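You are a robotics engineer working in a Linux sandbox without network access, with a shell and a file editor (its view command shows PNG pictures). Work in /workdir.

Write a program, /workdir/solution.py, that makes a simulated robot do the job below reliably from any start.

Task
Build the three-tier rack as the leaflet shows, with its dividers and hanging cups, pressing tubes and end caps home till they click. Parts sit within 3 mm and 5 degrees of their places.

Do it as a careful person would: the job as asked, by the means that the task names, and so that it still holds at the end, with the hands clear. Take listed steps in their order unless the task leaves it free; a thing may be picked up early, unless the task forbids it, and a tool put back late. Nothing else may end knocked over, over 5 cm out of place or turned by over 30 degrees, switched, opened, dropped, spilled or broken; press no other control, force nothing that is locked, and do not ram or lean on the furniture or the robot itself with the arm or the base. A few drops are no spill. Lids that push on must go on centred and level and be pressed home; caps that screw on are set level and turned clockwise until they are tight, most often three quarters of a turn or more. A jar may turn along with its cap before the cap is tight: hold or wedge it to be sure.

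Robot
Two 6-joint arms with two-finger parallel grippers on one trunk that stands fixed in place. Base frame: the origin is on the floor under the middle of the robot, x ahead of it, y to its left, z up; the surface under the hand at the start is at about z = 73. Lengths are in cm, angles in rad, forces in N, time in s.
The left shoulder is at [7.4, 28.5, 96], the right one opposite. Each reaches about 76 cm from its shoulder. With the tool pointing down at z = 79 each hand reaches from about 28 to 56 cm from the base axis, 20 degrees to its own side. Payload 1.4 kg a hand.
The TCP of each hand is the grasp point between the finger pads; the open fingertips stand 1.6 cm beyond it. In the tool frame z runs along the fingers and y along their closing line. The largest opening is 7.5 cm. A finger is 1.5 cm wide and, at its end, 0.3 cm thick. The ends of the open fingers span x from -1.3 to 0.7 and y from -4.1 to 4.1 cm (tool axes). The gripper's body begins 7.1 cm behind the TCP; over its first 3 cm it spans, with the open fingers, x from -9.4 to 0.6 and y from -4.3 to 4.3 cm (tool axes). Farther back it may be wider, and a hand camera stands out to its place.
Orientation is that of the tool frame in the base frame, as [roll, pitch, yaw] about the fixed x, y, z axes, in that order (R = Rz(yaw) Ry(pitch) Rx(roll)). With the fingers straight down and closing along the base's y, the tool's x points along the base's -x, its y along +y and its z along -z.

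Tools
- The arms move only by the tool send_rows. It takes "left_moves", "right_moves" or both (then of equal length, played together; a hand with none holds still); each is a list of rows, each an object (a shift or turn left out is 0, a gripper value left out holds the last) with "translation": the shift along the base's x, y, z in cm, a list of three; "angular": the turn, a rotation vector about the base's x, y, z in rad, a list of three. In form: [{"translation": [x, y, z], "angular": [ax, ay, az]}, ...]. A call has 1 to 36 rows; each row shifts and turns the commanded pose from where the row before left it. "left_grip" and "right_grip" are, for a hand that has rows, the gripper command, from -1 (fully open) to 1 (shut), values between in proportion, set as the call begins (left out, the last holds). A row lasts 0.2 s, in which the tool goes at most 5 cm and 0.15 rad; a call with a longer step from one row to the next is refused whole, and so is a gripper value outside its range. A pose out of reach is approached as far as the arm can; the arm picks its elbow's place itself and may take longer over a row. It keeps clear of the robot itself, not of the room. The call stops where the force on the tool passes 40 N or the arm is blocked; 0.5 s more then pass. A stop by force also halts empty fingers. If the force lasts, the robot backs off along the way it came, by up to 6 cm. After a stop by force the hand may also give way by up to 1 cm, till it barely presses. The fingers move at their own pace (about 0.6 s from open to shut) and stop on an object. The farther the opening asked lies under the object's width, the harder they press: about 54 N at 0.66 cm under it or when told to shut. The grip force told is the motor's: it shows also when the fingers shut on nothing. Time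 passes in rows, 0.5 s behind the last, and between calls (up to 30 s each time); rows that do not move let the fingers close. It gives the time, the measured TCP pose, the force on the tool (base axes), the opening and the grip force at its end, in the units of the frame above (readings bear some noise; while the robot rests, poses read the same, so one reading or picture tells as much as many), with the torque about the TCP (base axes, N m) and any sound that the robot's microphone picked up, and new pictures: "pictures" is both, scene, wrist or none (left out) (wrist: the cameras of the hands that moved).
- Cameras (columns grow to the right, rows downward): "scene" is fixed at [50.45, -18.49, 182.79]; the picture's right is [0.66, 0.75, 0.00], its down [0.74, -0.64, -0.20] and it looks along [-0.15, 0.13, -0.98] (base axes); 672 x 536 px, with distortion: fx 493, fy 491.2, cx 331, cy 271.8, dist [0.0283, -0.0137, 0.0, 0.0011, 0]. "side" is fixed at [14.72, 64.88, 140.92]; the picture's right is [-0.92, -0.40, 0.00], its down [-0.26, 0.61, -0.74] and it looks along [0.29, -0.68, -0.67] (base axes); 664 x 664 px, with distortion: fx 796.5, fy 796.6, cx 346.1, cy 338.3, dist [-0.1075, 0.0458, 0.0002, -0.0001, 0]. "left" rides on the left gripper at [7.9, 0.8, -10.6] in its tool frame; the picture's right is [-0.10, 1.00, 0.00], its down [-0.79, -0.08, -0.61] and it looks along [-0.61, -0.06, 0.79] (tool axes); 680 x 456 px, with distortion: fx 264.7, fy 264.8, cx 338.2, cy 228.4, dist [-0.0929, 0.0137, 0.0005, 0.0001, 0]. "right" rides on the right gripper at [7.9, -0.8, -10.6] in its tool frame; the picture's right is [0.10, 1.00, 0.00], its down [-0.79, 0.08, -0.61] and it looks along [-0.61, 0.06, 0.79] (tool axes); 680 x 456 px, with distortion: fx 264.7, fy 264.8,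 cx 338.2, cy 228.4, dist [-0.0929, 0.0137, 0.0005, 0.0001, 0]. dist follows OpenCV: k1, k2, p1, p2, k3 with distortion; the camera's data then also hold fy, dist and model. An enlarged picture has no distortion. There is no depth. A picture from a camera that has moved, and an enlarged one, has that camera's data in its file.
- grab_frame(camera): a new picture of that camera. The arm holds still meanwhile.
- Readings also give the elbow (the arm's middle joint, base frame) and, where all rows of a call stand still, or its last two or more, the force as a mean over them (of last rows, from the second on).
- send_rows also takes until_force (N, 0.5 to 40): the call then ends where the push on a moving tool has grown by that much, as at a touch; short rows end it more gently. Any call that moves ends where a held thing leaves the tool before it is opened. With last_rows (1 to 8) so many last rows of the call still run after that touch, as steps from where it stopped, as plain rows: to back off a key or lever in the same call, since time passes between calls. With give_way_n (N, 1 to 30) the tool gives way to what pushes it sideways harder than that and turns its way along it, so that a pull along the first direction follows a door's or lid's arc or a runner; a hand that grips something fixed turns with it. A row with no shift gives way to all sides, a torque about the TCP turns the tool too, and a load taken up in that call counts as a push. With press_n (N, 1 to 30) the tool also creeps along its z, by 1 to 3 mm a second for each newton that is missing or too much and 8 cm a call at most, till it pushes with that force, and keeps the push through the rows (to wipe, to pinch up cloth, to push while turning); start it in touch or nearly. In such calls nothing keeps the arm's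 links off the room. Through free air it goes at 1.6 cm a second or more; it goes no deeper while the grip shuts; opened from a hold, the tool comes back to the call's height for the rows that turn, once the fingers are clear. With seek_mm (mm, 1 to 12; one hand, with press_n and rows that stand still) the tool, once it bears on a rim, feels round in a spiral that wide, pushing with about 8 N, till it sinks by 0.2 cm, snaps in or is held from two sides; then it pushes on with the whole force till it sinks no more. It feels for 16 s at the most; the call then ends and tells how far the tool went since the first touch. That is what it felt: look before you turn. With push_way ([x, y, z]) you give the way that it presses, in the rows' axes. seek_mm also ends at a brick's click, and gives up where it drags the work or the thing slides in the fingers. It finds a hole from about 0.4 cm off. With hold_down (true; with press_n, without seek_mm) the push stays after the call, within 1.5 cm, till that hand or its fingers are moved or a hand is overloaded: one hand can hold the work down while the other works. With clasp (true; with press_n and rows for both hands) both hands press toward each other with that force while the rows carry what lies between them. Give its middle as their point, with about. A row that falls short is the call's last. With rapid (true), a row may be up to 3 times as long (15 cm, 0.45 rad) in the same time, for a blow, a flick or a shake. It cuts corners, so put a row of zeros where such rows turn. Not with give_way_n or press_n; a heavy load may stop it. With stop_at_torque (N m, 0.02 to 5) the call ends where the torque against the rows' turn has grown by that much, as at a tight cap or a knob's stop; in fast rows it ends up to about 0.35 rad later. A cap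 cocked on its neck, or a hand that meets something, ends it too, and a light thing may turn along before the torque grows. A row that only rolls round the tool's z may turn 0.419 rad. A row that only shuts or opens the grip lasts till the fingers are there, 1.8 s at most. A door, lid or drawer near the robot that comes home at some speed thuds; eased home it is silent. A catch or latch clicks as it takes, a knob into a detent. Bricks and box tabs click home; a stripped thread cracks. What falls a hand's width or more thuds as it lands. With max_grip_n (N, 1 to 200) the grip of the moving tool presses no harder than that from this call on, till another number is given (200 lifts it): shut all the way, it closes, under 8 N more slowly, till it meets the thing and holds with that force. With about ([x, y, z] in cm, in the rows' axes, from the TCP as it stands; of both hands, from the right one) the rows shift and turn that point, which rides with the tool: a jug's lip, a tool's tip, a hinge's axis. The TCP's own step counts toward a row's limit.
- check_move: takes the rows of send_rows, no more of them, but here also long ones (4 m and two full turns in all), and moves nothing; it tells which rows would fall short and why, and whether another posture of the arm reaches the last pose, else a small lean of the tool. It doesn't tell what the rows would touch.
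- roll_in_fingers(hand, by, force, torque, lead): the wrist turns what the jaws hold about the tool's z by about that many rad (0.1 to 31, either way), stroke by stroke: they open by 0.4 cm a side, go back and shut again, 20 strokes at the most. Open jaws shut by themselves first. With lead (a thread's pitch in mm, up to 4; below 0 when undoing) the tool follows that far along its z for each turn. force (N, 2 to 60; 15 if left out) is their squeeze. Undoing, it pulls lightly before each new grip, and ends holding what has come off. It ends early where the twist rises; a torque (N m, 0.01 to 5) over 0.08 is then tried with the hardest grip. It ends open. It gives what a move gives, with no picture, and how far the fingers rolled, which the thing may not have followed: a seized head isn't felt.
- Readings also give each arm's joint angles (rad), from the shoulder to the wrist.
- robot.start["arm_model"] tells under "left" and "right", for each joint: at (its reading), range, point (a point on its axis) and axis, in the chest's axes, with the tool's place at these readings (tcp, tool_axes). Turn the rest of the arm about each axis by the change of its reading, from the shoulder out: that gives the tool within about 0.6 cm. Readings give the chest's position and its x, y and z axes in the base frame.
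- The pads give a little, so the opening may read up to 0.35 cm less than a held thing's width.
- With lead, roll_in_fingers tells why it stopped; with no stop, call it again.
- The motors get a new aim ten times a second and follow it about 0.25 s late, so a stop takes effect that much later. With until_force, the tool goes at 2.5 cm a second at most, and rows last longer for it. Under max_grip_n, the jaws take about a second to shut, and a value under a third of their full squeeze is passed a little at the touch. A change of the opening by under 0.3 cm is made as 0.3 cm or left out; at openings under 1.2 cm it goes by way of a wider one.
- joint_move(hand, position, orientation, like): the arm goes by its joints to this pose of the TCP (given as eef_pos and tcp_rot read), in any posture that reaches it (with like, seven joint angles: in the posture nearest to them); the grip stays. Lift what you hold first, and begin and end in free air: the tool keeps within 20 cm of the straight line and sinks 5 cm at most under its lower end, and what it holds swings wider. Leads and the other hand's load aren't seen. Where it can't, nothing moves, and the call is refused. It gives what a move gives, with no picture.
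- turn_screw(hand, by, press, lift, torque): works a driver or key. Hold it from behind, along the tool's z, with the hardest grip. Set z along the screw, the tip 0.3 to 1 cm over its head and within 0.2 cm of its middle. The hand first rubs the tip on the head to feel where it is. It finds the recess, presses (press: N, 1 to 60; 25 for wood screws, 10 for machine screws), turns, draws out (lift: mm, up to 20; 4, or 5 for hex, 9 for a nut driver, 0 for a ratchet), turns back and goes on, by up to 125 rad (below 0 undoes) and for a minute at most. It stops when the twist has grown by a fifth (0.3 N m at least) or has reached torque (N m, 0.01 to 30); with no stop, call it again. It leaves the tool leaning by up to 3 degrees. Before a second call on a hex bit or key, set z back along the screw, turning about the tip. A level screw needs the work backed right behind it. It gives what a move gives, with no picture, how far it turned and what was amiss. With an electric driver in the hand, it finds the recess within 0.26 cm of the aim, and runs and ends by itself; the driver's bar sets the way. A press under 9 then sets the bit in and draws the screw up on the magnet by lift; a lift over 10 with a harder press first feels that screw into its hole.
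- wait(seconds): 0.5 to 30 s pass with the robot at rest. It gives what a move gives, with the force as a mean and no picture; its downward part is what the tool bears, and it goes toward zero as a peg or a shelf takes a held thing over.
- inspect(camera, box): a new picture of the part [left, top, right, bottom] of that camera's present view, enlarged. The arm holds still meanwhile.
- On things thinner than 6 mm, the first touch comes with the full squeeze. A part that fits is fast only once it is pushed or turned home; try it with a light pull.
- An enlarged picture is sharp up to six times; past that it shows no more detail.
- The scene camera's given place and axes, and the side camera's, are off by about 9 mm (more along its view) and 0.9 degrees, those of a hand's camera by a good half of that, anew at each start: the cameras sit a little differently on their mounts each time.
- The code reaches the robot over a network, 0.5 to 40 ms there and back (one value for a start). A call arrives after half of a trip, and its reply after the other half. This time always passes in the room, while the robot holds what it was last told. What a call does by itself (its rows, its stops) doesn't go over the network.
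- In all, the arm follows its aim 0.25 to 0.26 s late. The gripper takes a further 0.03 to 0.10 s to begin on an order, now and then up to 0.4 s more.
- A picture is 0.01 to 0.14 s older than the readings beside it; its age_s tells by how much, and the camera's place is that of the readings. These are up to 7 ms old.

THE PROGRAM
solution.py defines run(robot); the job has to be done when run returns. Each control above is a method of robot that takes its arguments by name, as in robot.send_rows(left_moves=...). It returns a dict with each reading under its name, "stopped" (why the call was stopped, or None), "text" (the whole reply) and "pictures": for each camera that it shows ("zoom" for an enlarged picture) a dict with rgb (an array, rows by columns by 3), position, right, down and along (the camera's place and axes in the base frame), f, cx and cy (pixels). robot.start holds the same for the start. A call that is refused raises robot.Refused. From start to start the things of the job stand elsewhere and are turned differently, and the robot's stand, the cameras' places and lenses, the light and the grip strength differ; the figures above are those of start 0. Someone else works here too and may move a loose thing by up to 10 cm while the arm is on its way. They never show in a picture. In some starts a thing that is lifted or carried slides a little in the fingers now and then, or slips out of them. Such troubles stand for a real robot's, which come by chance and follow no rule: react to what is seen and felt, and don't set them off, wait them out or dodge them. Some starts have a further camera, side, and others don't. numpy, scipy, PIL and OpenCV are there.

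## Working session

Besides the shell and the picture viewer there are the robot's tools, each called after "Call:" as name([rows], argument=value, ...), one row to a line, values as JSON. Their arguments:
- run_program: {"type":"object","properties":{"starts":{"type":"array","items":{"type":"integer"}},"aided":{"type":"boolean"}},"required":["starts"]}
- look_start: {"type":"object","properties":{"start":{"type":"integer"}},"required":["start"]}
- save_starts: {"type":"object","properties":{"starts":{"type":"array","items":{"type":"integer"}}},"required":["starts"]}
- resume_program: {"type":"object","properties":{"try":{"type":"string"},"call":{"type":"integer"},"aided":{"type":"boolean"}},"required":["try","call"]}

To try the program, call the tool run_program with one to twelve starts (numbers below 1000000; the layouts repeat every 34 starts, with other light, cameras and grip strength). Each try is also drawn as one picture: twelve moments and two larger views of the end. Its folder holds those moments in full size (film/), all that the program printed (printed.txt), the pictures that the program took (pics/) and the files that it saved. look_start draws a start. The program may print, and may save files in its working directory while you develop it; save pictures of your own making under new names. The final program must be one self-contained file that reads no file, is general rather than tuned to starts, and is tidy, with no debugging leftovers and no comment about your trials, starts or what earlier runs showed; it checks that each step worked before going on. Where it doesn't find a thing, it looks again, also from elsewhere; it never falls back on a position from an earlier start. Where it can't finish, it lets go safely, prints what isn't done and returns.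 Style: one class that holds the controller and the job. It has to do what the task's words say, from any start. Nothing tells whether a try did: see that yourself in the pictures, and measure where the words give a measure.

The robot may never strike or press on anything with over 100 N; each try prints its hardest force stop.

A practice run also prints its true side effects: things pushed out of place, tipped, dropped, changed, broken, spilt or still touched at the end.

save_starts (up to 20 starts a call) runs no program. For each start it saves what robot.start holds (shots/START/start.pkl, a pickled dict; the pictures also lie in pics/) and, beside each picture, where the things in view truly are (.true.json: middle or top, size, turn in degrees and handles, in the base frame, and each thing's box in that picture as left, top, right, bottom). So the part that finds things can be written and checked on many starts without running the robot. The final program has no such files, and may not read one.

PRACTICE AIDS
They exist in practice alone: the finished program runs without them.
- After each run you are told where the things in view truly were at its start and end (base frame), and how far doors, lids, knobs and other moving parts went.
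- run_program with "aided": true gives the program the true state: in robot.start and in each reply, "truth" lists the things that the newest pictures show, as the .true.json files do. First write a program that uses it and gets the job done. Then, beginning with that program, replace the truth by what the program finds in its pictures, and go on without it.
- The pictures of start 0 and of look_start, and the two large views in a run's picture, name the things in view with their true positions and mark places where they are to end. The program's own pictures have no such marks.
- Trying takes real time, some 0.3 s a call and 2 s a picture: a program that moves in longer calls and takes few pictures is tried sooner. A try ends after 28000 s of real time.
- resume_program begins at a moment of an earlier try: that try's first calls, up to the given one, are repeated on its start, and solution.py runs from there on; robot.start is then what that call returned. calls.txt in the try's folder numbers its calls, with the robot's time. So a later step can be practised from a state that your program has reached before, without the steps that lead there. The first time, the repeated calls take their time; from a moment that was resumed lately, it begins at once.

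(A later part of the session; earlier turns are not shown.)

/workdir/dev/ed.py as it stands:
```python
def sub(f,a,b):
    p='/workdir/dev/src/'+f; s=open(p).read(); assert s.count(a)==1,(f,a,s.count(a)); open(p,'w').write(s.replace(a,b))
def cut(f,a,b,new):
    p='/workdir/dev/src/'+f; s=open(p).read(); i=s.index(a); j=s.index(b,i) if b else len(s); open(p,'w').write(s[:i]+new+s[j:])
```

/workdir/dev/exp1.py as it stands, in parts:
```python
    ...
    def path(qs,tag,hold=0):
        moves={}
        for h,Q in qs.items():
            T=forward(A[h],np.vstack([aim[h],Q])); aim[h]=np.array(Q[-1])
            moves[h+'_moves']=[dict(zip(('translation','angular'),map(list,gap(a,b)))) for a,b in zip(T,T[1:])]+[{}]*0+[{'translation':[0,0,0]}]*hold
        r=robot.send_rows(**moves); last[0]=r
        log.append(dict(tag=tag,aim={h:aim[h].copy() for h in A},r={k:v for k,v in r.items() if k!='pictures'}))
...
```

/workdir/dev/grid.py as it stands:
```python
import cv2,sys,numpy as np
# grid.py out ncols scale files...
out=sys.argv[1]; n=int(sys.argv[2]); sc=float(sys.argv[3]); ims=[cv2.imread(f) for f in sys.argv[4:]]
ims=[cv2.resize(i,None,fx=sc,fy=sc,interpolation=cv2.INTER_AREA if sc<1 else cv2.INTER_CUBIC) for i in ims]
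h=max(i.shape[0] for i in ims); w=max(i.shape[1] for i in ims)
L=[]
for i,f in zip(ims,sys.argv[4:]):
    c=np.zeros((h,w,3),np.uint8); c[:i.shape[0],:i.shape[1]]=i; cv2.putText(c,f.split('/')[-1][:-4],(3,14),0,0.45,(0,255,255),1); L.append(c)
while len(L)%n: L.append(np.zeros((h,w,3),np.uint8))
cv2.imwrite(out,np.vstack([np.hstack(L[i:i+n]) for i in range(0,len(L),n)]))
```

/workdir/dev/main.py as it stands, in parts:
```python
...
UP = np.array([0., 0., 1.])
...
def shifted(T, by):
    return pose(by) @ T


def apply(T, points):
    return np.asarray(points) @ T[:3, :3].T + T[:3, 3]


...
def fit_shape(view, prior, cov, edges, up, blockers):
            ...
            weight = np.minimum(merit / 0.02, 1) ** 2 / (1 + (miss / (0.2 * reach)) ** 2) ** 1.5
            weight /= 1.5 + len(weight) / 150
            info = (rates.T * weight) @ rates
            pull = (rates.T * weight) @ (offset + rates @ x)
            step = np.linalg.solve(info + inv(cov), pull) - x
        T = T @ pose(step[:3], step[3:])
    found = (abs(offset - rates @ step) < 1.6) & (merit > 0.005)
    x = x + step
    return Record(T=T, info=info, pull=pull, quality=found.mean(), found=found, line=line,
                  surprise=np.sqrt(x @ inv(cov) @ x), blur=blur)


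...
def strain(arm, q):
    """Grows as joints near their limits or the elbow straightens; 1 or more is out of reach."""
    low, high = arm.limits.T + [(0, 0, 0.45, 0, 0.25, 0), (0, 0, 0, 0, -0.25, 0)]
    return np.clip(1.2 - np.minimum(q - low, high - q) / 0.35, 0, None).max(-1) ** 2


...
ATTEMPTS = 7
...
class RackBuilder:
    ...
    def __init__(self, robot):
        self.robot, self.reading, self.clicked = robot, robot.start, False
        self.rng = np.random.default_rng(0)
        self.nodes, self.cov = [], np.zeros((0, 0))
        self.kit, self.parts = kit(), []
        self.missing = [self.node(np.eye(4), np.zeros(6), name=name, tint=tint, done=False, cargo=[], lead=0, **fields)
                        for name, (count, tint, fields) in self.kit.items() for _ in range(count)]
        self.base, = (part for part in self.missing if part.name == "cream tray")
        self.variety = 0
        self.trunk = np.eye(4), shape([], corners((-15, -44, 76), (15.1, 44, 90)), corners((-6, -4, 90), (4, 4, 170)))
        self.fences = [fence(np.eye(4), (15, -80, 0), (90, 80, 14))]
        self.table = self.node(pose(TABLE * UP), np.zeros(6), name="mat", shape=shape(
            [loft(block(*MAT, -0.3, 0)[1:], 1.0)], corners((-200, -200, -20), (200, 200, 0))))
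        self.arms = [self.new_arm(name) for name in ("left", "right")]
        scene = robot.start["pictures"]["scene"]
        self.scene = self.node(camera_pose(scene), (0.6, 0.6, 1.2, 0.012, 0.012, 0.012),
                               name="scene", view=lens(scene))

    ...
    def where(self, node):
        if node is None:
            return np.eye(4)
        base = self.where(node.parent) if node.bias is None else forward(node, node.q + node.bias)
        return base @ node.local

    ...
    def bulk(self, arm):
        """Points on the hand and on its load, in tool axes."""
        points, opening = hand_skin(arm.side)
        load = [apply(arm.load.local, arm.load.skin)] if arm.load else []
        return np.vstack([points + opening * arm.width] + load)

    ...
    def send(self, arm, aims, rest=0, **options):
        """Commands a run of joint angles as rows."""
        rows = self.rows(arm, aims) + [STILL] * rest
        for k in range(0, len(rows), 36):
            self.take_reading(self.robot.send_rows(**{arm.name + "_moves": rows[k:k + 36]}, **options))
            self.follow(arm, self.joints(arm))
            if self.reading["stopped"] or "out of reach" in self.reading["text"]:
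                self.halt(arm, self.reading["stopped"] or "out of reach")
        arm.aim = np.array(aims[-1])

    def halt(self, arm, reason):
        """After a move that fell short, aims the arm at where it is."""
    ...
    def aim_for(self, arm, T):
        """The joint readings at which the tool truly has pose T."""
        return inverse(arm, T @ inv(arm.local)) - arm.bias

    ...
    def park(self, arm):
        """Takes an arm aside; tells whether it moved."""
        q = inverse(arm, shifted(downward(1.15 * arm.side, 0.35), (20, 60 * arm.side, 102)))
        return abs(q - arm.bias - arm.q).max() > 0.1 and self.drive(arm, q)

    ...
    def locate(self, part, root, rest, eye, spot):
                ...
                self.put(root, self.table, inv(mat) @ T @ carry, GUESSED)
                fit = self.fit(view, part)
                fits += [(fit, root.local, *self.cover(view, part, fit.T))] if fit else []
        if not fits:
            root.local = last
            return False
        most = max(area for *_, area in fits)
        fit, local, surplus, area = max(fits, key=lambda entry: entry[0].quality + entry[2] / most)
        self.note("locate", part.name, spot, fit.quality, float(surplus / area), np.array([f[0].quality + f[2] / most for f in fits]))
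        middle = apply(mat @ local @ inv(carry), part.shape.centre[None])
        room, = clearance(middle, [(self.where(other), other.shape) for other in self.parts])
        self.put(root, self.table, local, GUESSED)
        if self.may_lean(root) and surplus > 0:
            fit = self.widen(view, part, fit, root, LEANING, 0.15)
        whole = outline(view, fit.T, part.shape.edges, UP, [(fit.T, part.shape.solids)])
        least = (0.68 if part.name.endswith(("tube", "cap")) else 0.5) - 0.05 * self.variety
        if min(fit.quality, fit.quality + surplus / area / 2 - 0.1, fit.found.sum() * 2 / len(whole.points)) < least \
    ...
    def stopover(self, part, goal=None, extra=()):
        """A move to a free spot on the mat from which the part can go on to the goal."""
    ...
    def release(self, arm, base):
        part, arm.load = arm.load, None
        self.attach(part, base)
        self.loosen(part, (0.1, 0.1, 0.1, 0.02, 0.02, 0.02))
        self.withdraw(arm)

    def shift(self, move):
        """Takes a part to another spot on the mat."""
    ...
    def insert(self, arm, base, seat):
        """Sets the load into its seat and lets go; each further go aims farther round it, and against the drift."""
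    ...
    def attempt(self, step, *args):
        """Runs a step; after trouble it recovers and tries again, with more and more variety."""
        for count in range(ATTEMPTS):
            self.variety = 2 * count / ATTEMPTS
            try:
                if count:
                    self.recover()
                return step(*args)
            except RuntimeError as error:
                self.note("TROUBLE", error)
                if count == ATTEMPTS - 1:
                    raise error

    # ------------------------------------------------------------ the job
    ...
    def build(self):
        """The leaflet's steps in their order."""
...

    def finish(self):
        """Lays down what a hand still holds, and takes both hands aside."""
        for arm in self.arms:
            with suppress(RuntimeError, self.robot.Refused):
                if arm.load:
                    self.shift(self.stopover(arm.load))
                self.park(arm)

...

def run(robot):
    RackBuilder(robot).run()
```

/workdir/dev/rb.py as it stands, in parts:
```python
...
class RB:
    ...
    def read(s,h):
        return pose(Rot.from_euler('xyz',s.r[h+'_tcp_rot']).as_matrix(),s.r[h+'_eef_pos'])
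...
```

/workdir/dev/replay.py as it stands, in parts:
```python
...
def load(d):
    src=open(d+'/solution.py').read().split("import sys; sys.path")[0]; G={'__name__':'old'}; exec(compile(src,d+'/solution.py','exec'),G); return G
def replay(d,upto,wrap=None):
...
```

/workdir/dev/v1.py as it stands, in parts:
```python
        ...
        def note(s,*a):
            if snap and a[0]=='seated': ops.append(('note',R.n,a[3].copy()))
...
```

```bash
cd /workdir; awk '$1>=195 && $1<=425' runs/029_start137/log.txt | grep -v "fit" | cut -c1-170 | head -120
```

```text
 195   249   grip left 0 -> 1.45 59.8
 196   250   glide left miss [-0.061 -0.016 -0.458] F [-0.  0. -0.] dq [ -0. -14.   6.  -3.   2.   2.]
 197   250 INSERT white tube left [30.301 -9.076 85.31 ] z [-0.122 -0.482 -0.868] strain 0.0
 202   266   grip right 7.5 -> 7.51 0.0
 208   278   glide left miss [0.187 0.082 0.274] F [1. 0. 0.] dq [ 2.  4.  5. -8. -6.  1.]
 211   279   glide left miss [-0.014  0.004 -0.092] F [-0.  1. -0.] dq [  1.  -0.   9. -12.  -7.   2.]
 214   280   glide left miss [-0.213  0.07  -0.334] F [ 1. -1.  1.] dq [ 0. -7.  5. -4. -0.  3.]
 215   281   glide left miss [ 0.006  0.096 -0.239] F [-1.  1. -0.] dq [ 1. -2.  2. -4. -1.  1.]
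 216   283   glide left miss [ 0.183 -0.     0.937] F [ 1. -0.  4.] dq [  3.  13.  24. -33.   0.   2.]
 217   284   push 3.0 at [ 0.087  0.024 -0.053] z 86.759 F [ 3. -2.  1.] {}
 218   286   push 5.5 at [ 0.119  0.058 -0.052] z 86.707 F [ 0. -1.  6.] {}
 219   287   push 0.0 at [ 0.045 -0.041  0.125] z 86.832 F [-0.  0.  1.] {}
 219   287 AGAIN white tube [0. 0.]
 220   288   glide left miss [ 0.044  0.077 -0.408] F [ 0.  0. -1.] dq [  2. -12.   5.  -4.   2.   2.]
 223   290   glide left miss [ 0.162 -0.167  0.28 ] F [ 0. -0.  0.] dq [ 0. -2. 14. -9.  0.  2.]
 226   291   glide left miss [-0.101  0.16  -0.336] F [1. 0. 0.] dq [ 0. -5.  7. -6. -1.  3.]
 229   292   glide left miss [ 0.052 -0.017  0.006] F [ 2. -2. -0.] dq [  4.  -9.  13. -14.   0.   8.]
 230   294   glide left miss [ 0.073 -0.12   0.944] F [0. 0. 4.] dq [  3.   6.  27. -35.   1.   5.]
 231   296   push 3.0 at [ 0.148 -0.08   0.03 ] z 86.797 F [-1.  1.  3.] {}
 232   297   push 5.5 at [ 0.147 -0.014 -0.063] z 86.733 F [-1. -1.  6.] {}
 233   298   push 0.0 at [ 0.133 -0.144  0.157] z 86.891 F [-0.  0.  0.] {}
 233   298 AGAIN white tube [0. 0.]
 234   299   glide left miss [ 0.003  0.026 -0.378] F [-0. -1. -0.] dq [  1. -11.   3.  -1.   2.   2.]
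 237   301   glide left miss [ 0.077 -0.121  0.142] F [-0.  0.  0.] dq [ 0. -1.  5. -1.  2.  2.]
 240   302   glide left miss [-0.059  0.018 -0.05 ] F [-0.  1. -0.] dq [-2. -2.  7. -5. -0.  3.]
 243   304   glide left miss [ 0.118 -0.016  0.051] F [-1.  1. -0.] dq [ -2.  -5.  14. -11.  -3.   3.]
 244   305   glide left miss [ 0.086  0.033 -0.006] F [ 0. -0.  0.] dq [ -0.  -8.  17. -13.  -2.   5.]
 245   306   glide left miss [-0.002 -0.02  -0.112] F [ 2. -2.  0.] dq [-0. -8. 12. -7. -1.  2.]
 246   308   glide left miss [-0.085  0.197  0.073] F [-3.  4.  0.] dq [  2.  -2.  10. -17.   1.  -0.]
 247   309   push 3.0 at [-0.01   0.185 -0.402] z 85.478 F [-0.  1.  2.] {}
 248   310   push 5.5 at [ 0.05   0.308 -0.148] z 85.331 F [ 2. -2.  8.] {}
 249   311   push 8.0 at [ 0.048  0.373 -0.028] z 85.303 F [ 0. -0.  9.] {}
 250   312   TEXT heard: snap
 250   312   push 10.5 at [ 0.109  0.388 -0.067] z 85.236 F [ 2. -3. 11.] {'heard': 'snap'}
 251   314   push 2.0 at [-0.1    0.164  0.106] z 85.342 F [-1.  0.  1.] {}
 252   314   grip left 3.6 -> 3.54 0.1
 253   317   glide left miss [ 0.133 -0.029 -0.348] F [ 0.  0. -1.] dq [ -0. -12.   5.   1.  -5.  -1.]
 253   317 PICK white tube left [51.851 30.155 83.587] z [ 0.13   0.485 -0.865] strain 0.0 cost 0.191 w 1.6 to [38.183  8.687 77.115 -0.004 -0.    -1.833]
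 253   317   grip left 3.6 -> 3.54 0.1
 258   328   glide left miss [ 0.212 -0.125  0.412] F [-0.  0.  0.] dq [-1.  3. 13. -7.  3. -0.]
 260   329   glide left miss [ 0.025 -0.128  0.017] F [-1.  0.  1.] dq [-5.  8.  5. -6.  2. -6.]
 261   330   grip left 0 -> 1.45 60.3
 262   332   glide left miss [ 0.088 -0.225 -0.178] F [ 6. -2.  0.] dq [-4. -9.  9. -3.  2. -2.]
 263   332 INSERT white tube left [38.227  8.957 85.349] z [-0.124 -0.487 -0.865] strain 0.0
 266   342   grip right 7.5 -> 7.51 0.0
 271   351   glide left miss [ 0.243 -0.015  0.142] F [-0. -0. -0.] dq [ 4. -6. 15. -9.  3.  0.]
 274   352   glide left miss [-0.116  0.056 -0.294] F [-3.  2. -0.] dq [  4. -10.   8.  -4.   4.  -0.]
 277   354   glide left miss [-0.059  0.193 -0.121] F [ 0. -0. -1.] dq [  4. -12.   7.  -5.  -1.   0.]
 278   354   glide left miss [ 0.06  -0.041  0.053] F [-0. -1. -1.] dq [ 4. -8.  7. -5. -1.  5.]
 279   355   glide left miss [ 0.017 -0.108  0.05 ] F [-1. -1. -1.] dq [  2. -11.  12.  -7.  -1.   6.]
 280   356   glide left miss [-0.042 -0.081 -0.004] F [ 1. -0. -0.] dq [  1. -13.  13.  -8.  -1.   5.]
 281   358   glide left miss [ 0.117 -0.161  0.772] F [0. 1. 4.] dq [  2.   1.  26. -23.  -1.   3.]
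 282   359   push 3.0 at [ 0.198 -0.029 -0.076] z 86.727 F [-1. -1.  3.] {}
 283   360   push 5.5 at [ 0.198 -0.029  0.   ] z 86.727 F [-0.  1.  7.] {}
 284   362   push 0.0 at [ 0.239 -0.075  0.058] z 86.786 F [-1.  0.  0.] {}
 284   362 AGAIN white tube [0. 0.]
 285   363   glide left miss [ 0.117  0.018 -0.525] F [-0. -1.  0.] dq [  2. -23.  12.  -6.   1.   6.]
 288   364   glide left miss [ 0.074 -0.065 -0.04 ] F [-0.  0. -1.] dq [-0. -7.  9. -5.  1. -1.]
 291   366   glide left miss [ 0.061 -0.008 -0.088] F [ 1.  0. -0.] dq [ -1. -12.  14.  -8.  -3.  -3.]
 294   367   glide left miss [ 0.007  0.001 -0.11 ] F [ 1.  0. -0.] dq [ -2. -16.  15.  -9.  -4.  -3.]
 297   368   glide left miss [-0.161  0.275 -0.079] F [ 1. -0. -0.] dq [ -1. -15.  10.  -5.  -4.  -3.]
 298   369   glide left miss [0.084 0.071 0.215] F [-1. -0. -1.] dq [ 1. -8. 12. -7. -4.  1.]
 299   370   glide left miss [0.035 0.007 0.211] F [ 0. -0.  1.] dq [  1. -12.  17. -10.  -4.   1.]
 300   372   glide left miss [ 0.118 -0.029  0.791] F [2. 0. 4.] dq [  1.  -0.  25. -21.  -4.  -2.]
 301   373   push 3.0 at [ 0.152 -0.013 -0.075] z 86.767 F [-5.  2.  3.] {}
 302   374   push 5.5 at [ 0.132  0.082 -0.015] z 86.752 F [ 1. -1.  6.] {}
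 303   375   push 0.0 at [0.21  0.022 0.054] z 86.807 F [ 1. -1.  1.] {}
 303   375 AGAIN white tube [0. 0.]
 304   377   glide left miss [ 0.098  0.067 -0.336] F [-1.  0. -1.] dq [  2. -12.   4.   1.  -2.  -4.]
 307   378   glide left miss [ 0.327 -0.042  0.225] F [-1.  0.  2.] dq [  3.  -7.  19. -12.   1.   3.]
 310   380   glide left miss [-0.053  0.04  -0.22 ] F [-1.  1. -0.] dq [  4. -11.  16.  -9.   2.   2.]
 313   381   glide left miss [-0.244 -0.138 -0.28 ] F [2. 0. 0.] dq [  0. -19.  17.  -8.   3.  -1.]
 314   382   glide left miss [-0.122 -0.114 -0.141] F [ 2.  0. -0.] dq [ -3. -12.  12.  -6.   3.  -4.]
 315   383   glide left miss [ 0.016  0.031 -0.027] F [ 0.  0. -0.] dq [-2. -9. 12. -9.  2. -4.]
 316   385   glide left miss [0.034 0.184 0.243] F [ 0. -1.  1.] dq [  1.  -1.  14. -17.  -2.  -2.]
 317   386   push 3.0 at [-0.11   0.058 -0.546] z 85.718 F [-1. -1.  0.] {}
 318   387   push 5.5 at [-0.084  0.129 -0.3  ] z 85.419 F [-0.  1.  5.] {}
 319   388   push 8.0 at [-0.119  0.022 -0.065] z 85.355 F [-1.  0.  8.] {}
 320   389   TEXT heard: snap
 320   389   push 10.5 at [-0.167  0.129 -0.185] z 85.235 F [-1.  1. 10.] {'heard': 'snap'}
 321   390   push 2.0 at [-0.053  0.081 -0.12 ] z 85.3 F [1. 0. 3.] {}
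 322   391   grip left 3.6 -> 3.57 0.1
 323   394   glide left miss [ 0.025 -0.059 -0.447] F [-1.  0. -1.] dq [ -3. -16.   6.  -0.  -4.  -5.]
 323   394 PICK white tube left [51.788 34.898 83.621] z [ 0.341  0.001 -0.94 ] strain 0.0 cost 0.128 w 1.6 to [30.291  8.682 77.148 -0.006  0.001 -2.096]
 323   394   grip left 3.6 -> 3.57 0.1
 327   401   glide left miss [ 0.29  -0.125  0.161] F [-0. -0.  0.] dq [-2. -7. 18. -9.  4. -3.]
 329   403   glide left miss [-0.031 -0.027  0.067] F [-1.  0.  0.] dq [ -1.  -6.  18. -10.   4.  -4.]
 330   404   grip left 0 -> 1.45 60.7
 331   405   glide left miss [ 0.067 -0.049 -0.532] F [-0.  0.  0.] dq [ -1. -22.  17. -10.  -0.  -2.]
 332   405 INSERT white tube left [30.375  8.817 85.464] z [-0.171 -0.301 -0.938] strain 0.0
 336   419   grip right 7.5 -> 7.51 0.0
 342   430   glide left miss [ 0.326 -0.104  0.112] F [-0. -2. -0.] dq [ 2. -6. 14. -4. -4. -1.]
 345   432   glide left miss [ 0.015  0.068 -0.128] F [-1.  0.  1.] dq [  3. -11.  15.  -6.  -4.   2.]
 348   433   glide left miss [-0.152  0.209 -0.256] F [ 1. -1. -1.] dq [  3. -20.  15.  -8.  -5.   3.]
 349   434   glide left miss [-0.019  0.032 -0.097] F [-0.  0. -1.] dq [  3. -11.  10.  -7.  -4.   5.]
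 350   436   glide left miss [ 0.087 -0.117  0.839] F [ 1. -1.  8.] dq [  1.   2.  35. -39.  -4.   0.]
 351   437   push 3.0 at [ 0.151 -0.077  0.056] z 86.965 F [-1. -0.  4.] {}
 352   438   push 5.5 at [ 0.176 -0.092 -0.026] z 86.939 F [ 1. -0.  5.] {}
 353   439   push 0.0 at [ 0.187 -0.099  0.042] z 86.981 F [ 1. -1.  0.] {}
 353   439 AGAIN white tube [0. 0.]
 354   441   glide left miss [ 0.059 -0.002 -0.346] F [-0.  0. -2.] dq [  1. -13.   2.   2.  -0.   2.]
 357   442   glide left miss [ 0.208 -0.165  0.113] F [-1. -0.  0.] dq [-2. -4. 10. -2. -4. -1.]
 360   444   glide left miss [-0.063  0.1   -0.19 ] F [-1.  1. -2.] dq [ -0. -10.  10.  -5.  -2.   4.]
 363   445   glide left miss [0.24  0.058 0.055] F [ 1. -1.  0.] dq [  2. -12.  15.  -7.   1.   5.]
 364   446   glide left miss [ 0.059  0.074 -0.115] F [ 1. -0.  0.] dq [  3. -18.  15.  -6.   1.   8.]
 365   448   glide left miss [0.091 0.062 0.873] F [0. 0. 6.] dq [  4.   5.  28. -31.   1.   3.]
 366   449   push 3.0 at [ 0.216 -0.074  0.004] z 86.948 F [-2.  1.  3.] {}
 367   450   push 5.5 at [ 0.199 -0.06  -0.065] z 86.883 F [-0.  1.  6.] {}
 368   452   push 0.0 at [ 0.239 -0.028  0.073] z 86.956 F [0. 1. 1.] {}
 368   452 AGAIN white tube [0. 0.]
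 369   453   glide left miss [ 0.112 -0.02  -0.474] F [-0.  0. -2.] dq [  3. -19.   4.   4.   3.   0.]
 372   454   glide left miss [ 0.255 -0.003  0.029] F [1. 0. 0.] dq [ 7. -7. 10. -4.  4.  1.]
 375   456   glide left miss [ 0.051 -0.116 -0.077] F [ 1. -0.  1.] dq [  5. -16.  18.  -8.   3.   2.]
 378   457   glide left miss [-0.145 -0.009 -0.248] F [ 1. -1.  0.] dq [ -0. -19.  13.  -3.  -1.  -0.]
 381   459   glide left miss [-0.093  0.011 -0.016] F [ 0. -1. -1.] dq [ -2. -21.  14.  -9.  -2.   2.]
 382   460   glide left miss [0.109 0.026 0.073] F [ 0. -0.  1.] dq [ -3. -18.  15.  -7.  -3.  -4.]
 383   460   glide left miss [0.049 0.072 0.087] F [ 1. -0. -0.] dq [ -1. -18.  15.  -8.  -3.  -2.]
 384   462   glide left miss [0.028 0.046 0.083] F [ 1. -0. -0.] dq [  0. -19.  16.  -9.  -3.   1.]
 385   463   glide left miss [ 0.108 -0.006  0.856] F [ 0. -0.  4.] dq [  1.  -1.  26. -26.  -3.  -1.]
 386   464   push 3.0 at [ 0.201 -0.002 -0.001] z 86.921 F [-1.  1.  3.] {}
```

```bash
cd /workdir; awk '$1>=386 && $1<=470' runs/029_start137/log.txt | grep -v "glide" | cut -c1-150 | head -90; ls runs/029_start137/ov | sed -n '60,140p' | tr '\n' ' '
```

```text
 386   464   push 3.0 at [ 0.201 -0.002 -0.001] z 86.921 F [-1.  1.  3.] {}
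 387   466   push 5.5 at [ 0.231  0.016 -0.045] z 86.876 F [-1.  0.  6.] {}
 388   467   push 0.0 at [0.191 0.005 0.06 ] z 86.936 F [-1.  0.  0.] {}
 388   467 AGAIN white tube [0. 0.]
 390   468    fit left cream tray n 528 q 0.71 s 0.7 blur 2.8 [ 0.092 -0.033 -0.04   0.    -0.001  0.001]
 390   468    fitW left cream tray n 528 q 0.72 s 0.3 blur 15.4 [ 0.093 -0.033 -0.041  0.001 -0.     0.001]
 390   468    fit left white tube n 224 q 0.58 s 0.2 blur 1.7 [-0.041  0.012  0.023  0.    -0.    -0.   ]
 390   468    fit left white tube n 163 q 0.66 s 0.9 blur 0.9 [ 0.864  0.031 -0.398  0.001  0.     0.   ]
 390   468    fit left white tube n 224 q 0.83 s 0.5 blur 2.9 [-0.074 -0.032  0.11  -0.001 -0.001 -0.   ]
 390   468    fit left white tube n 192 q 0.83 s 0.2 blur 3.5 [ 0.025 -0.    -0.024  0.     0.    -0.   ]
 391   468    fit right cream tray n 527 q 0.76 s 0.5 blur 2.0 [ 0.045  0.034 -0.066  0.    -0.     0.   ]
 391   468    fitW right cream tray n 527 q 0.76 s 0.6 blur 16.0 [ 0.063  0.042 -0.082  0.001 -0.001  0.   ]
 391   468    fit right white tube n 177 q 0.88 s 0.7 blur 3.1 [ 0.166 -0.033  0.202  0.     0.001 -0.001]
 391   468    fit right white tube n 225 q 0.81 s 0.4 blur 2.6 [ 0.081  0.164  0.172 -0.    -0.001 -0.   ]
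 391   468    fit right white tube n 225 q 0.81 s 0.3 blur 1.6 [ 0.023  0.018  0.017  0.     0.    -0.   ]
 391   468    fit right white tube n 167 q 0.80 s 0.4 blur 1.9 [ 0.228  0.308  0.163 -0.     0.001 -0.   ]
 391   468    fitW right white tube n 183 q 0.74 s 2.2 blur 8.1 [ 0.513  0.661 -0.72   0.    -0.004 -0.   ]
 393   470    fit left cream tray n 513 q 0.73 s 0.8 blur 1.3 [ 0.011 -0.058  0.009 -0.    -0.     0.001]
 393   470    fitW left cream tray n 511 q 0.74 s 0.1 blur 15.4 [ 0.015 -0.067  0.014  0.     0.     0.002]
 393   470    fit left white tube n 224 q 0.58 s 0.2 blur 1.7 [ 0.011  0.    -0.    -0.     0.     0.   ]
 393   470    fit left white tube n 160 q 0.69 s 0.7 blur 0.9 [ 0.686  0.022 -0.306  0.     0.     0.   ]
 393   470    fit left white tube n 225 q 0.85 s 0.6 blur 2.9 [-0.086 -0.04   0.126 -0.001 -0.    -0.   ]
 393   470    fit left white tube n 192 q 0.84 s 0.2 blur 2.6 [ 0.028 -0.002 -0.025  0.    -0.    -0.   ]
 394   470    fit right cream tray n 515 q 0.76 s 0.6 blur 1.5 [ 0.064  0.034 -0.065  0.    -0.     0.   ]
 394   470    fitW right cream tray n 515 q 0.76 s 0.5 blur 16.3 [ 0.078  0.039 -0.076  0.    -0.001  0.001]
 394   470    fit right white tube n 177 q 0.87 s 0.5 blur 3.1 [ 0.152 -0.025  0.187  0.     0.    -0.   ]
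 394   470    fit right white tube n 225 q 0.84 s 0.4 blur 2.6 [ 0.07   0.15   0.155 -0.    -0.    -0.   ]
 394   470    fit right white tube n 225 q 0.84 s 0.3 blur 1.6 [ 0.01   0.008  0.009  0.     0.    -0.   ]
 394   470    fit right white tube n 167 q 0.74 s 0.6 blur 1.4 [ 0.38   0.508  0.264 -0.    -0.    -0.   ]
 394   470    fitW right white tube n 178 q 0.69 s 1.9 blur 8.1 [ 0.784  0.995 -0.313  0.001 -0.009 -0.   ]
 396   471    fit left cream tray n 507 q 0.70 s 0.8 blur 1.3 [ 0.076 -0.018  0.006  0.    -0.     0.001]
 396   471    fitW left cream tray n 508 q 0.70 s 0.2 blur 15.1 [ 0.078 -0.022  0.005  0.001  0.     0.002]
 396   471    fit left white tube n 223 q 0.61 s 0.3 blur 1.7 [-0.116  0.065  0.062 -0.     0.     0.   ]
 396   471    fit left white tube n 149 q 0.70 s 0.8 blur 0.8 [ 0.829  0.028 -0.355  0.     0.    -0.   ]
 396   471    fit left white tube n 225 q 0.87 s 0.4 blur 3.0 [-0.093 -0.043  0.127 -0.001 -0.    -0.   ]
 396   471    fit left white tube n 192 q 0.85 s 0.1 blur 2.6 [ 0.027 -0.001 -0.022  0.    -0.    -0.   ]
 397   471    fit right cream tray n 506 q 0.75 s 0.6 blur 1.5 [ 0.073  0.039 -0.068  0.    -0.     0.   ]
 397   471    fitW right cream tray n 505 q 0.75 s 0.5 blur 16.5 [ 0.085  0.044 -0.079  0.001 -0.001  0.001]
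 397   471    fit right white tube n 177 q 0.86 s 0.5 blur 3.2 [ 0.156 -0.025  0.192  0.     0.    -0.   ]
 397   471    fit right white tube n 225 q 0.84 s 0.4 blur 2.6 [ 0.075  0.155  0.161 -0.    -0.001 -0.   ]
 397   471    fit right white tube n 225 q 0.83 s 0.3 blur 1.6 [0.012 0.006 0.01  0.    0.    0.   ]
 397   471    fit right white tube n 166 q 0.78 s 0.5 blur 1.4 [ 0.342  0.471  0.243  0.    -0.    -0.   ]
 397   471    fitW right white tube n 167 q 0.78 s 0.4 blur 8.0 [ 0.233  0.331  0.124 -0.     0.001 -0.   ]
 400   475   push 3.0 at [ 0.163 -0.266  0.026] z 86.974 F [-1.  0.  3.] {}
 401   476   push 5.5 at [ 0.23  -0.192 -0.016] z 86.959 F [-0.  0.  6.] {}
 402   478   push 0.0 at [ 0.113 -0.204 -0.026] z 86.932 F [ 0. -0.  1.] {}
 402   478 AGAIN white tube [0. 0.]
 404   479    fit left cream tray n 529 q 0.73 s 0.4 blur 2.7 [ 0.038 -0.049 -0.01   0.    -0.     0.001]
 404   479    fitW left cream tray n 529 q 0.73 s 0.2 blur 15.5 [ 0.038 -0.048 -0.01   0.001 -0.     0.002]
 404   479    fit left white tube n 224 q 0.59 s 0.4 blur 1.7 [-0.058  0.016  0.031  0.    -0.    -0.001]
 404   479    fit left white tube n 168 q 0.65 s 1.1 blur 1.0 [ 1.081  0.039 -0.493  0.     0.     0.   ]
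 404   479    fit left white tube n 225 q 0.83 s 0.4 blur 2.9 [-0.092 -0.041  0.135 -0.    -0.    -0.   ]
 404   479    fit left white tube n 192 q 0.82 s 0.1 blur 3.5 [ 0.026 -0.001 -0.022  0.    -0.    -0.   ]
 405   479    fit right cream tray n 525 q 0.77 s 0.4 blur 2.0 [ 0.047  0.039 -0.048  0.    -0.    -0.   ]
 405   479    fitW right cream tray n 527 q 0.77 s 0.4 blur 16.0 [ 0.062  0.046 -0.062  0.001 -0.001 -0.   ]
 405   479    fit right white tube n 177 q 0.86 s 0.5 blur 3.1 [ 0.157 -0.025  0.194  0.     0.    -0.   ]
 405   479    fit right white tube n 225 q 0.81 s 0.5 blur 2.6 [ 0.084  0.164  0.172 -0.    -0.001 -0.   ]
 405   479    fit right white tube n 225 q 0.80 s 0.4 blur 1.6 [ 0.005  0.011  0.007  0.     0.    -0.   ]
 405   479    fit right white tube n 168 q 0.73 s 0.3 blur 1.9 [ 0.189  0.274  0.14   0.     0.002 -0.   ]
 405   479    fitW right white tube n 188 q 0.65 s 2.1 blur 8.1 [ 0.464  0.639 -0.702  0.    -0.001 -0.   ]
 407   480    fit left cream tray n 525 q 0.71 s 0.8 blur 1.3 [ 0.047 -0.039 -0.017 -0.    -0.001  0.001]
 407   480    fitW left cream tray n 524 q 0.71 s 0.2 blur 15.4 [ 0.05  -0.044 -0.019  0.001 -0.     0.001]
 407   480    fit left white tube n 224 q 0.58 s 0.1 blur 1.7 [-0.049  0.025  0.023  0.    -0.    -0.   ]
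 407   480    fit left white tube n 160 q 0.76 s 1.2 blur 0.9 [ 1.095  0.038 -0.488  0.    -0.     0.   ]
 407   480    fit left white tube n 224 q 0.82 s 0.4 blur 2.9 [-0.089 -0.039  0.127 -0.    -0.001 -0.   ]
 407   480    fit left white tube n 192 q 0.80 s 0.3 blur 2.7 [ 0.017  0.001 -0.023  0.     0.    -0.   ]
 408   480    fit right cream tray n 514 q 0.76 s 0.6 blur 1.5 [ 0.07   0.036 -0.067  0.    -0.     0.   ]
 408   480    fitW right cream tray n 513 q 0.76 s 0.5 blur 16.3 [ 0.084  0.043 -0.078  0.001 -0.001  0.001]
 408   480    fit right white tube n 176 q 0.86 s 0.5 blur 3.1 [ 0.158 -0.025  0.195  0.     0.001 -0.   ]
 408   480    fit right white tube n 225 q 0.81 s 0.4 blur 2.6 [ 0.074  0.153  0.16  -0.    -0.    -0.   ]
 408   480    fit right white tube n 225 q 0.84 s 0.2 blur 1.6 [-0.025 -0.006 -0.014  0.     0.    -0.   ]
 408   480    fit right white tube n 170 q 0.75 s 0.5 blur 1.4 [ 0.322  0.429  0.212 -0.    -0.001 -0.   ]
 408   480    fitW right white tube n 173 q 0.76 s 1.3 blur 8.1 [ 0.508  0.65  -0.221  0.    -0.007 -0.   ]
 410   482    fit left cream tray n 507 q 0.71 s 0.7 blur 1.3 [ 0.063 -0.016  0.005  0.    -0.     0.   ]
 410   482    fitW left cream tray n 505 q 0.71 s 0.1 blur 15.4 [ 0.063 -0.017  0.002  0.     0.     0.   ]
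 410   482    fit left white tube n 224 q 0.58 s 0.3 blur 1.7 [-0.089  0.036  0.044  0.    -0.    -0.   ]
 410   482    fit left white tube n 152 q 0.72 s 0.9 blur 0.9 [ 0.907  0.027 -0.39   0.     0.    -0.   ]
 410   482    fit left white tube n 225 q 0.84 s 0.4 blur 3.0 [-0.092 -0.039  0.126 -0.001 -0.    -0.   ]
 410   482    fit left white tube n 192 q 0.83 s 0.2 blur 2.6 [ 0.022 -0.002 -0.015  0.    -0.    -0.   ]
 411   482    fit right cream tray n 506 q 0.77 s 0.6 blur 1.5 [ 0.067  0.038 -0.058  0.    -0.001  0.   ]
 411   482    fitW right cream tray n 505 q 0.76 s 0.5 blur 16.5 [ 0.081  0.043 -0.069  0.001 -0.001  0.001]
 411   482    fit right white tube n 176 q 0.86 s 0.5 blur 3.2 [ 0.158 -0.023  0.195 -0.     0.    -0.   ]
 411   482    fit right white tube n 225 q 0.83 s 0.4 blur 2.6 [ 0.073  0.15   0.157 -0.    -0.    -0.   ]
 411   482    fit right white tube n 225 q 0.85 s 0.3 blur 1.6 [-0.011 -0.001 -0.003  0.     0.    -0.   ]
 411   482    fit right white tube n 167 q 0.78 s 0.5 blur 1.4 [ 0.309  0.426  0.22  -0.    -0.    -0.   ]
 411   482    fitW right white tube n 172 q 0.75 s 1.0 blur 8.1 [ 0.368  0.509 -0.181  0.    -0.    -0.   ]
 417   489   push 3.0 at [0.365 0.034 0.046] z 86.936 F [0. 1. 4.] {}
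 418   490   push 5.5 at [ 0.356  0.027 -0.01 ] z 86.926 F [ 0. -0.  5.] {}
 419   491   push 0.0 at [ 0.385 -0.013  0.014] z 86.94 F [-1.  0. -1.] {}
 419   491 AGAIN white tube [0. 0.]
0206.jpg 0207.jpg 0209.jpg 0210.jpg 0212.jpg 0213.jpg 0221.jpg 0222.jpg 0224.jpg 0225.jpg 0227.jpg 0228.jpg 0235.jpg 0236.jpg 0238.jpg 0239.jpg 0241.jpg 0242.jpg 0257.jpg 0259.jpg 0263.jpg 0269.jpg 0270.jpg 0272.jpg 0273.jpg 0275.jpg 0276.jpg 0286.jpg 0287.jpg 0289.jpg 0290.jpg 0292.jpg 0293.jpg 0295.jpg 0296.jpg 0305.jpg 0306.jpg 0308.jpg 0309.jpg 0311.jpg 0312.jpg 0326.jpg 0328.jpg 0332.jpg 0340.jpg 0341.jpg 0343.jpg 0344.jpg 0346.jpg 0347.jpg 0355.jpg 0356.jpg 0358.jpg 0359.jpg 0361.jpg 0362.jpg 0370.jpg 0371.jpg 0373.jpg 0374.jpg 0376.jpg 0377.jpg 0379.jpg 0380.jpg 0390.jpg 0391.jpg 0393.jpg 0394.jpg 0396.jpg 0397.jpg 0404.jpg 0405.jpg 0407.jpg 0408.jpg 0410.jpg 0411.jpg 0426.jpg 0427.jpg 0429.jpg 0430.jpg 0432.jpg 
```

```bash
cd /workdir; python3 dev/grid.py /tmp/g.jpg 2 1.0 runs/029_start137/ov/0410.jpg runs/029_start137/ov/0411.jpg runs/029_start137/ov/0429.jpg runs/029_start137/ov/0430.jpg; awk '$1>=419 && $1<=445' runs/029_start137/log.txt | grep -v "glide\|fit" | cut -c1-150 | head -30
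```

```text
 419   491   push 0.0 at [ 0.385 -0.013  0.014] z 86.94 F [-1.  0. -1.] {}
 419   491 AGAIN white tube [0. 0.]
 420   493 TROUBLE the white tube does not go in
 421   494 PICK white tube left [30.717  9.024 91.799] z [-0.205 -0.301 -0.931] strain 0.0 cost 0.047 w 1.45 to [30.229  8.607 77.092 -0.007  0.001 -2
 421   494 INSERT white tube left [30.453  8.925 85.455] z [-0.188 -0.314 -0.931] strain 0.0
 423   495   grip right 7.5 -> 7.51 0.1
 441   508   push 3.0 at [ 0.065  0.244 -0.503] z 85.885 F [-0.  0. -1.] {}
 442   510   push 5.5 at [ 0.013  0.197 -0.335] z 85.55 F [-0.  1.  6.] {}
 443   511   TEXT heard: snap
 443   511   push 8.0 at [-0.027  0.232 -0.124] z 85.426 F [-1.  0.  9.] {'heard': 'snap'}
 444   512   push 2.0 at [-0.034  0.235 -0.012] z 85.423 F [-0.  1.  3.] {}
 445   513   grip left 3.6 -> 3.57 0.0
```

View /tmp/g.jpg

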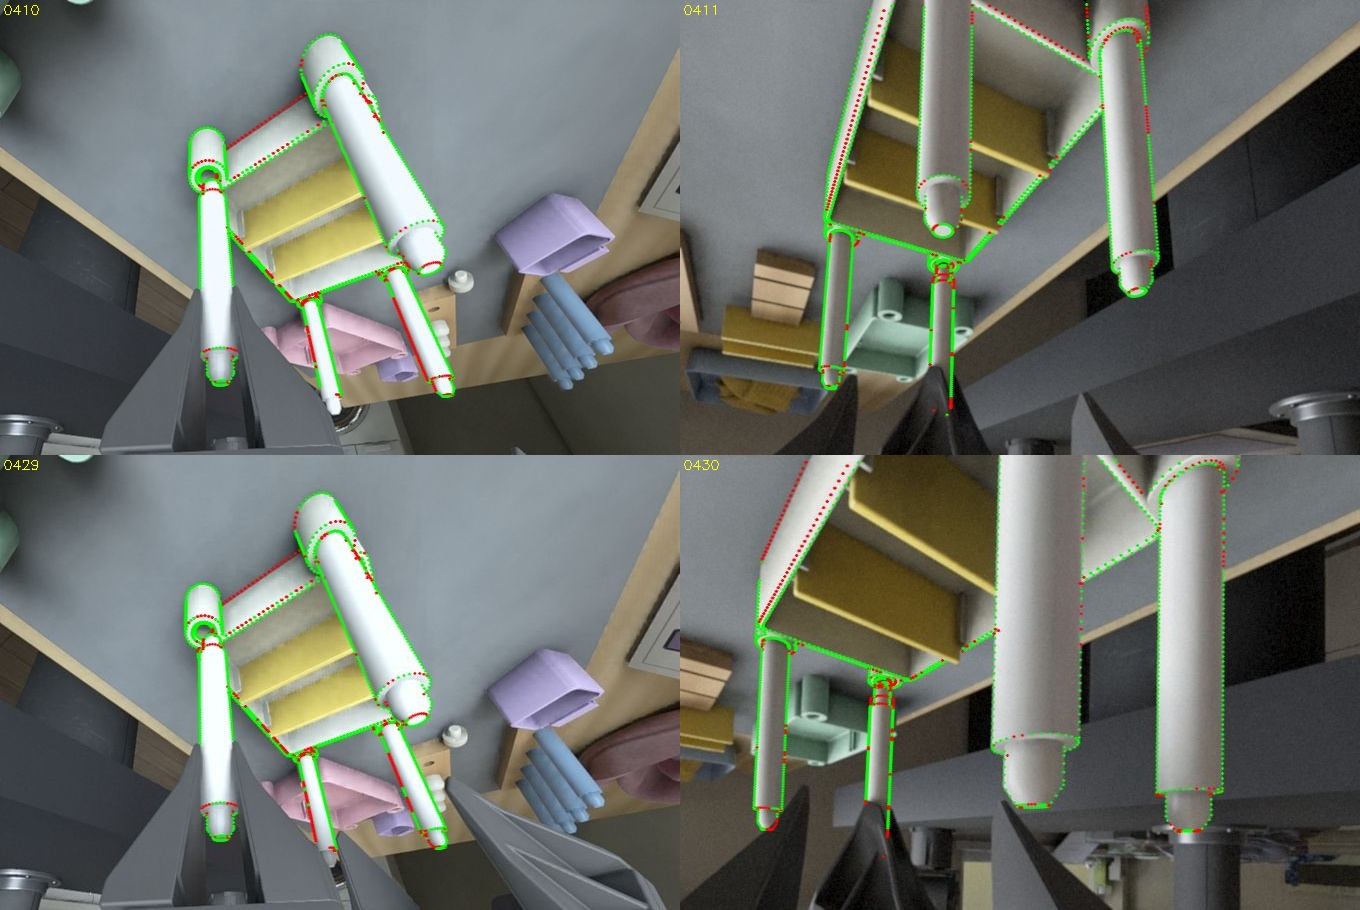

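```bash
cd /workdir; for f in runs/0{1,2}*/log.txt; do if grep -q Traceback $f; then echo $f $(grep -A200 Traceback $f | grep -E "^[A-Za-z_.]*(Error|Refused)" | tail -1 | cut -c1-150); fi; done; grep -l "Stopped" runs/02*/printed.txt | while read f; do echo $f $(cat $f | cut -c1-140); done; grep -n "kept\|\.blur\b\|\.line\b\|GAMMA\|blur=" dev/src/*.py | cut -c1-140; awk 'length>120{print FILENAME": "FNR}' dev/src/*.py; python3 -c "import pyflakes" ; python3 --version
```

```text
runs/013_start16/log.txt TypeError: 'function' object does not support item assignment
runs/013_start18/log.txt TypeError: 'function' object does not support item assignment
runs/013_start29/log.txt TypeError: 'function' object does not support item assignment
runs/014_start18/log.txt RuntimeError: the divider does not go in
runs/014_start29/log.txt RuntimeError: the divider does not go in
runs/015_start0/log.txt RuntimeError: the fingers do not get to the cup
runs/015_start2/log.txt RuntimeError: the white tube or its seat does not show
runs/015_start7/log.txt RuntimeError: the cup is not where it was
runs/016_start4/log.txt RuntimeError: the cap is not where it was
runs/016_start6/log.txt ValueError: not enough values to unpack (expected 2, got 0)
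runs/020_start1/printed.txt Stopped, as no grasp takes the cap to its place. Not in place: cup, cup, cap.
runs/020_start12/printed.txt Stopped, as the right arm was stopped (it fell short). Not in place: cup.
runs/020_start13/printed.txt Stopped, as no grasp takes the cap to its place. Not in place: cup, cup, cap.
runs/020_start8/printed.txt Stopped, as the right arm was stopped (stopped in row 3 (right hand): the arm was blocked (hand on something outside); the commanded pose is
runs/023_start68/printed.txt Stopped, as the right arm does not reach that far. Not in place: cup.
runs/023_start78/printed.txt Stopped, as the right arm does not reach that far. Not in place: pink tray, cup, cup, divider, cap, cap, cap, cap.
runs/025_start114/printed.txt Stopped, as something is in the cap's way. Not in place: cup, cup, cap, cap.
runs/025_start129/printed.txt Stopped, as the pink tray is not where it was. Not in place: pink tray, cup, cup, divider, cap, cap, cap, cap.
runs/025_start132/printed.txt Stopped, as the right arm was stopped (stopped in row 4 (right hand): the arm was blocked (hand on something outside); the commanded pose is
runs/025_start133/printed.txt Stopped, as no cap is to be found. Not in place: cup, cup, cap.
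runs/026_start133/printed.txt Stopped, as no blue tube is to be found. Not in place: pink tray, cup, cup, divider, blue tube, blue tube, blue tube, blue tube, cap, cap, c
runs/026_start137/printed.txt Stopped, as no grasp takes the white tube to its place. Not in place: green tray, pink tray, cup, cup, divider, divider, blue tube, blue tub
runs/026_start144/printed.txt Stopped, as no grasp takes the cap to its place. Not in place: cup, cup, cap.
dev/src/b_vis.py:29:GAMMA = 1.8
dev/src/b_vis.py:34:        view.blurs[sigma] = cv2.GaussianBlur(((view.rgb.astype(np.float32) + 20) / 128) ** GAMMA, (0, 0), sigma)
dev/src/b_vis.py:80:    return Record(points=edges[:, :3], normals=tangent[:, ::-1] * (1, -1), kept=keep,
dev/src/b_vis.py:92:    light = total.mean(1, keepdims=True) / 3 * GAMMA
dev/src/b_vis.py:111:        image = cv2.resize(cv2.log(blurred(view, 1.2)) / GAMMA, None, fx=1 / shrink, fy=1 / shrink,
dev/src/b_vis.py:196:                  surprise=np.sqrt(x @ inv(cov) @ x), blur=blur)
dev/src/f_find.py: 92
dev/src/g_job.py: 316
Python 3.13.15Traceback (most recent call last):
  File "<string>", line 1, in <module>
    import pyflakes
ModuleNotFoundError: No module named 'pyflakes'
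```

```bash
cd /workdir; python3 - <<'E'
import sys; sys.path.insert(0,'dev')
from ed import *
sub('b_vis.py','normals=tangent[:, ::-1] * (1, -1), kept=keep,\n','normals=tangent[:, ::-1] * (1, -1),\n')
sub('e_core.py','''                self.halt(arm, self.reading["stopped"] or "out of reach")
        arm.aim = np.array(aims[-1])
''','''                self.halt(arm, self.reading["stopped"] or "out of reach")
            arm.aim = np.array(aims[:k + 36][-1])
''')
sub('e_core.py','''        self.rng = np.random.default_rng(0)
        self.nodes''','''        self.troubles = RuntimeError, ValueError, robot.Refused
        self.rng = np.random.default_rng(0)
        self.nodes''')
sub('g_job.py','''            except RuntimeError as error:
                self.note("TROUBLE", error)
                if count == ATTEMPTS - 1:
                    raise error
''','''            except self.troubles as error:
                self.note("TROUBLE", repr(error))
                if count == ATTEMPTS - 1:
                    raise error
''')
cut('g_job.py','    def finish(self):','def run(robot):','''    def lower(self, arm):
        """Lowers the load till it touches something, and lets go."""
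        T = self.where(arm)
        height = apply(T, self.bulk(arm))[:, 2].min() - self.where(self.table)[2, 3]
        aims = self.aim_for(arm, np.array([shifted(T, -depth * UP) for depth in np.linspace(0, height, 36)]))
        with suppress(RuntimeError):
            self.send(arm, aims[strain(arm, aims) < strain(arm, aims[0]) + 1.3], until_force=10)
        self.release(arm, self.table)

    def finish(self):
        """Lays down what a hand still holds, on a free spot if it can, and takes both hands aside."""
        for arm in self.arms:
            with suppress(*self.troubles):
                if arm.load:
                    self.shift(self.stopover(arm.load))
            with suppress(*self.troubles):
                if arm.load:
                    self.lower(arm)
        for arm in self.arms:
            with suppress(*self.troubles):
                self.park(arm)

    def run(self):
        try:
            self.build()
        except self.troubles as error:
            undone = [part.name for part in self.nodes if part.name in self.kit and "holder" not in part.name
                      and not part.done]
            print(f"Stopped, as {error}. Not in place: {', '.join(undone)}.")
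        self.finish()


''')
E
tail -50 dev/src/g_job.py; cat dev/ed.py
cat > dev/build.sh <<'E'
#!/bin/bash
# build.sh [final]
cd /workdir; cat dev/src/*.py > dev/main.py
if [ "$1" = final ]; then
python3 - <<'P'
s=open('dev/main.py').read()
s=''.join(l for l in s.splitlines(True) if 'self.note(' not in l)
a='''found=found, line=line,
                  surprise=np.sqrt(x @ inv(cov) @ x), blur=blur)'''
assert a in s; s=s.replace(a,'found=found, surprise=np.sqrt(x @ inv(cov) @ x))')
a='''            except self.troubles as error:
                if count == ATTEMPTS - 1:
                    raise error
'''
assert a in s; s=s.replace(a,'''            except self.troubles:
                if count == ATTEMPTS - 1:
                    raise
''')
compile(s,'solution.py','exec'); open('solution.py','w').write(s)
P
else cat dev/main.py dev/hooks.py > solution.py; fi
E
dev/build.sh final; awk 'length>120{print FILENAME": "FNR}' solution.py; grep -n "note" solution.py; dev/build.sh; cat dev/dry.sh
```

```text
        base = self.base
        for ribs, post, length, tray in (((-2.7, 2.7), "white tube", 10, "green tray"),
                                         ([0], "blue tube", 7.5, "pink tray"), ([0], "cap", 0, None)):
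            for x in ribs:
                self.attempt(self.install, "divider", base, pose((x, 0, TRAY_FLOOR)))
            reach = self.arms[post != "white tube"].points[0]
            for x, y in sorted(SOCKETS, key=lambda s: -norm(apply(self.where(base), (*s, 0)) - reach)):
                self.attempt(self.install, post, base, pose((x, y, TRAY_HEIGHT)))
            if tray:
                base = self.attempt(self.install, tray, base, pose((0, 0, TRAY_HEIGHT + length)))
        self.merge_top(base)
        seats = pose(turn=np.pi * UP * (self.where(base)[0, 1] > 0)) @ HOOKS
        for seat in seats:
            self.attempt(self.install, "cup", base, seat)
        self.attempt(self.check_cups, base, seats)

    def lower(self, arm):
        """Lowers the load till it touches something, and lets go."""
        T = self.where(arm)
        height = apply(T, self.bulk(arm))[:, 2].min() - self.where(self.table)[2, 3]
        aims = self.aim_for(arm, np.array([shifted(T, -depth * UP) for depth in np.linspace(0, height, 36)]))
        with suppress(RuntimeError):
            self.send(arm, aims[strain(arm, aims) < strain(arm, aims[0]) + 1.3], until_force=10)
        self.release(arm, self.table)

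    def finish(self):
        """Lays down what a hand still holds, on a free spot if it can, and takes both hands aside."""
        for arm in self.arms:
            with suppress(*self.troubles):
                if arm.load:
                    self.shift(self.stopover(arm.load))
            with suppress(*self.troubles):
                if arm.load:
                    self.lower(arm)
        for arm in self.arms:
            with suppress(*self.troubles):
                self.park(arm)

    def run(self):
        try:
            self.build()
        except self.troubles as error:
            undone = [part.name for part in self.nodes if part.name in self.kit and "holder" not in part.name
                      and not part.done]
            print(f"Stopped, as {error}. Not in place: {', '.join(undone)}.")
        self.finish()


def run(robot):
    RackBuilder(robot).run()
def sub(f,a,b):
    p='/workdir/dev/src/'+f; s=open(p).read(); assert s.count(a)==1,(f,a,s.count(a)); open(p,'w').write(s.replace(a,b))
def cut(f,a,b,new):
    p='/workdir/dev/src/'+f; s=open(p).read(); i=s.index(a); j=s.index(b,i) if b else len(s); open(p,'w').write(s[:i]+new+s[j:])
#!/bin/bash
# dry.sh N.. : kinematic dry runs, two at a time
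cd /workdir; printf '%s\n' "$@" | xargs -P2 -I{} sh -c 'echo {} $(python3 dev/fake.py {} | sed "s/Not in place.*//; s/cpu.*//") picks $(grep -c PICK /tmp/fake_start{}/log.txt) trouble $(grep -c TROUBLE /tmp/fake_start{}/log.txt)' | sort -n | tr '\n' ';'
```

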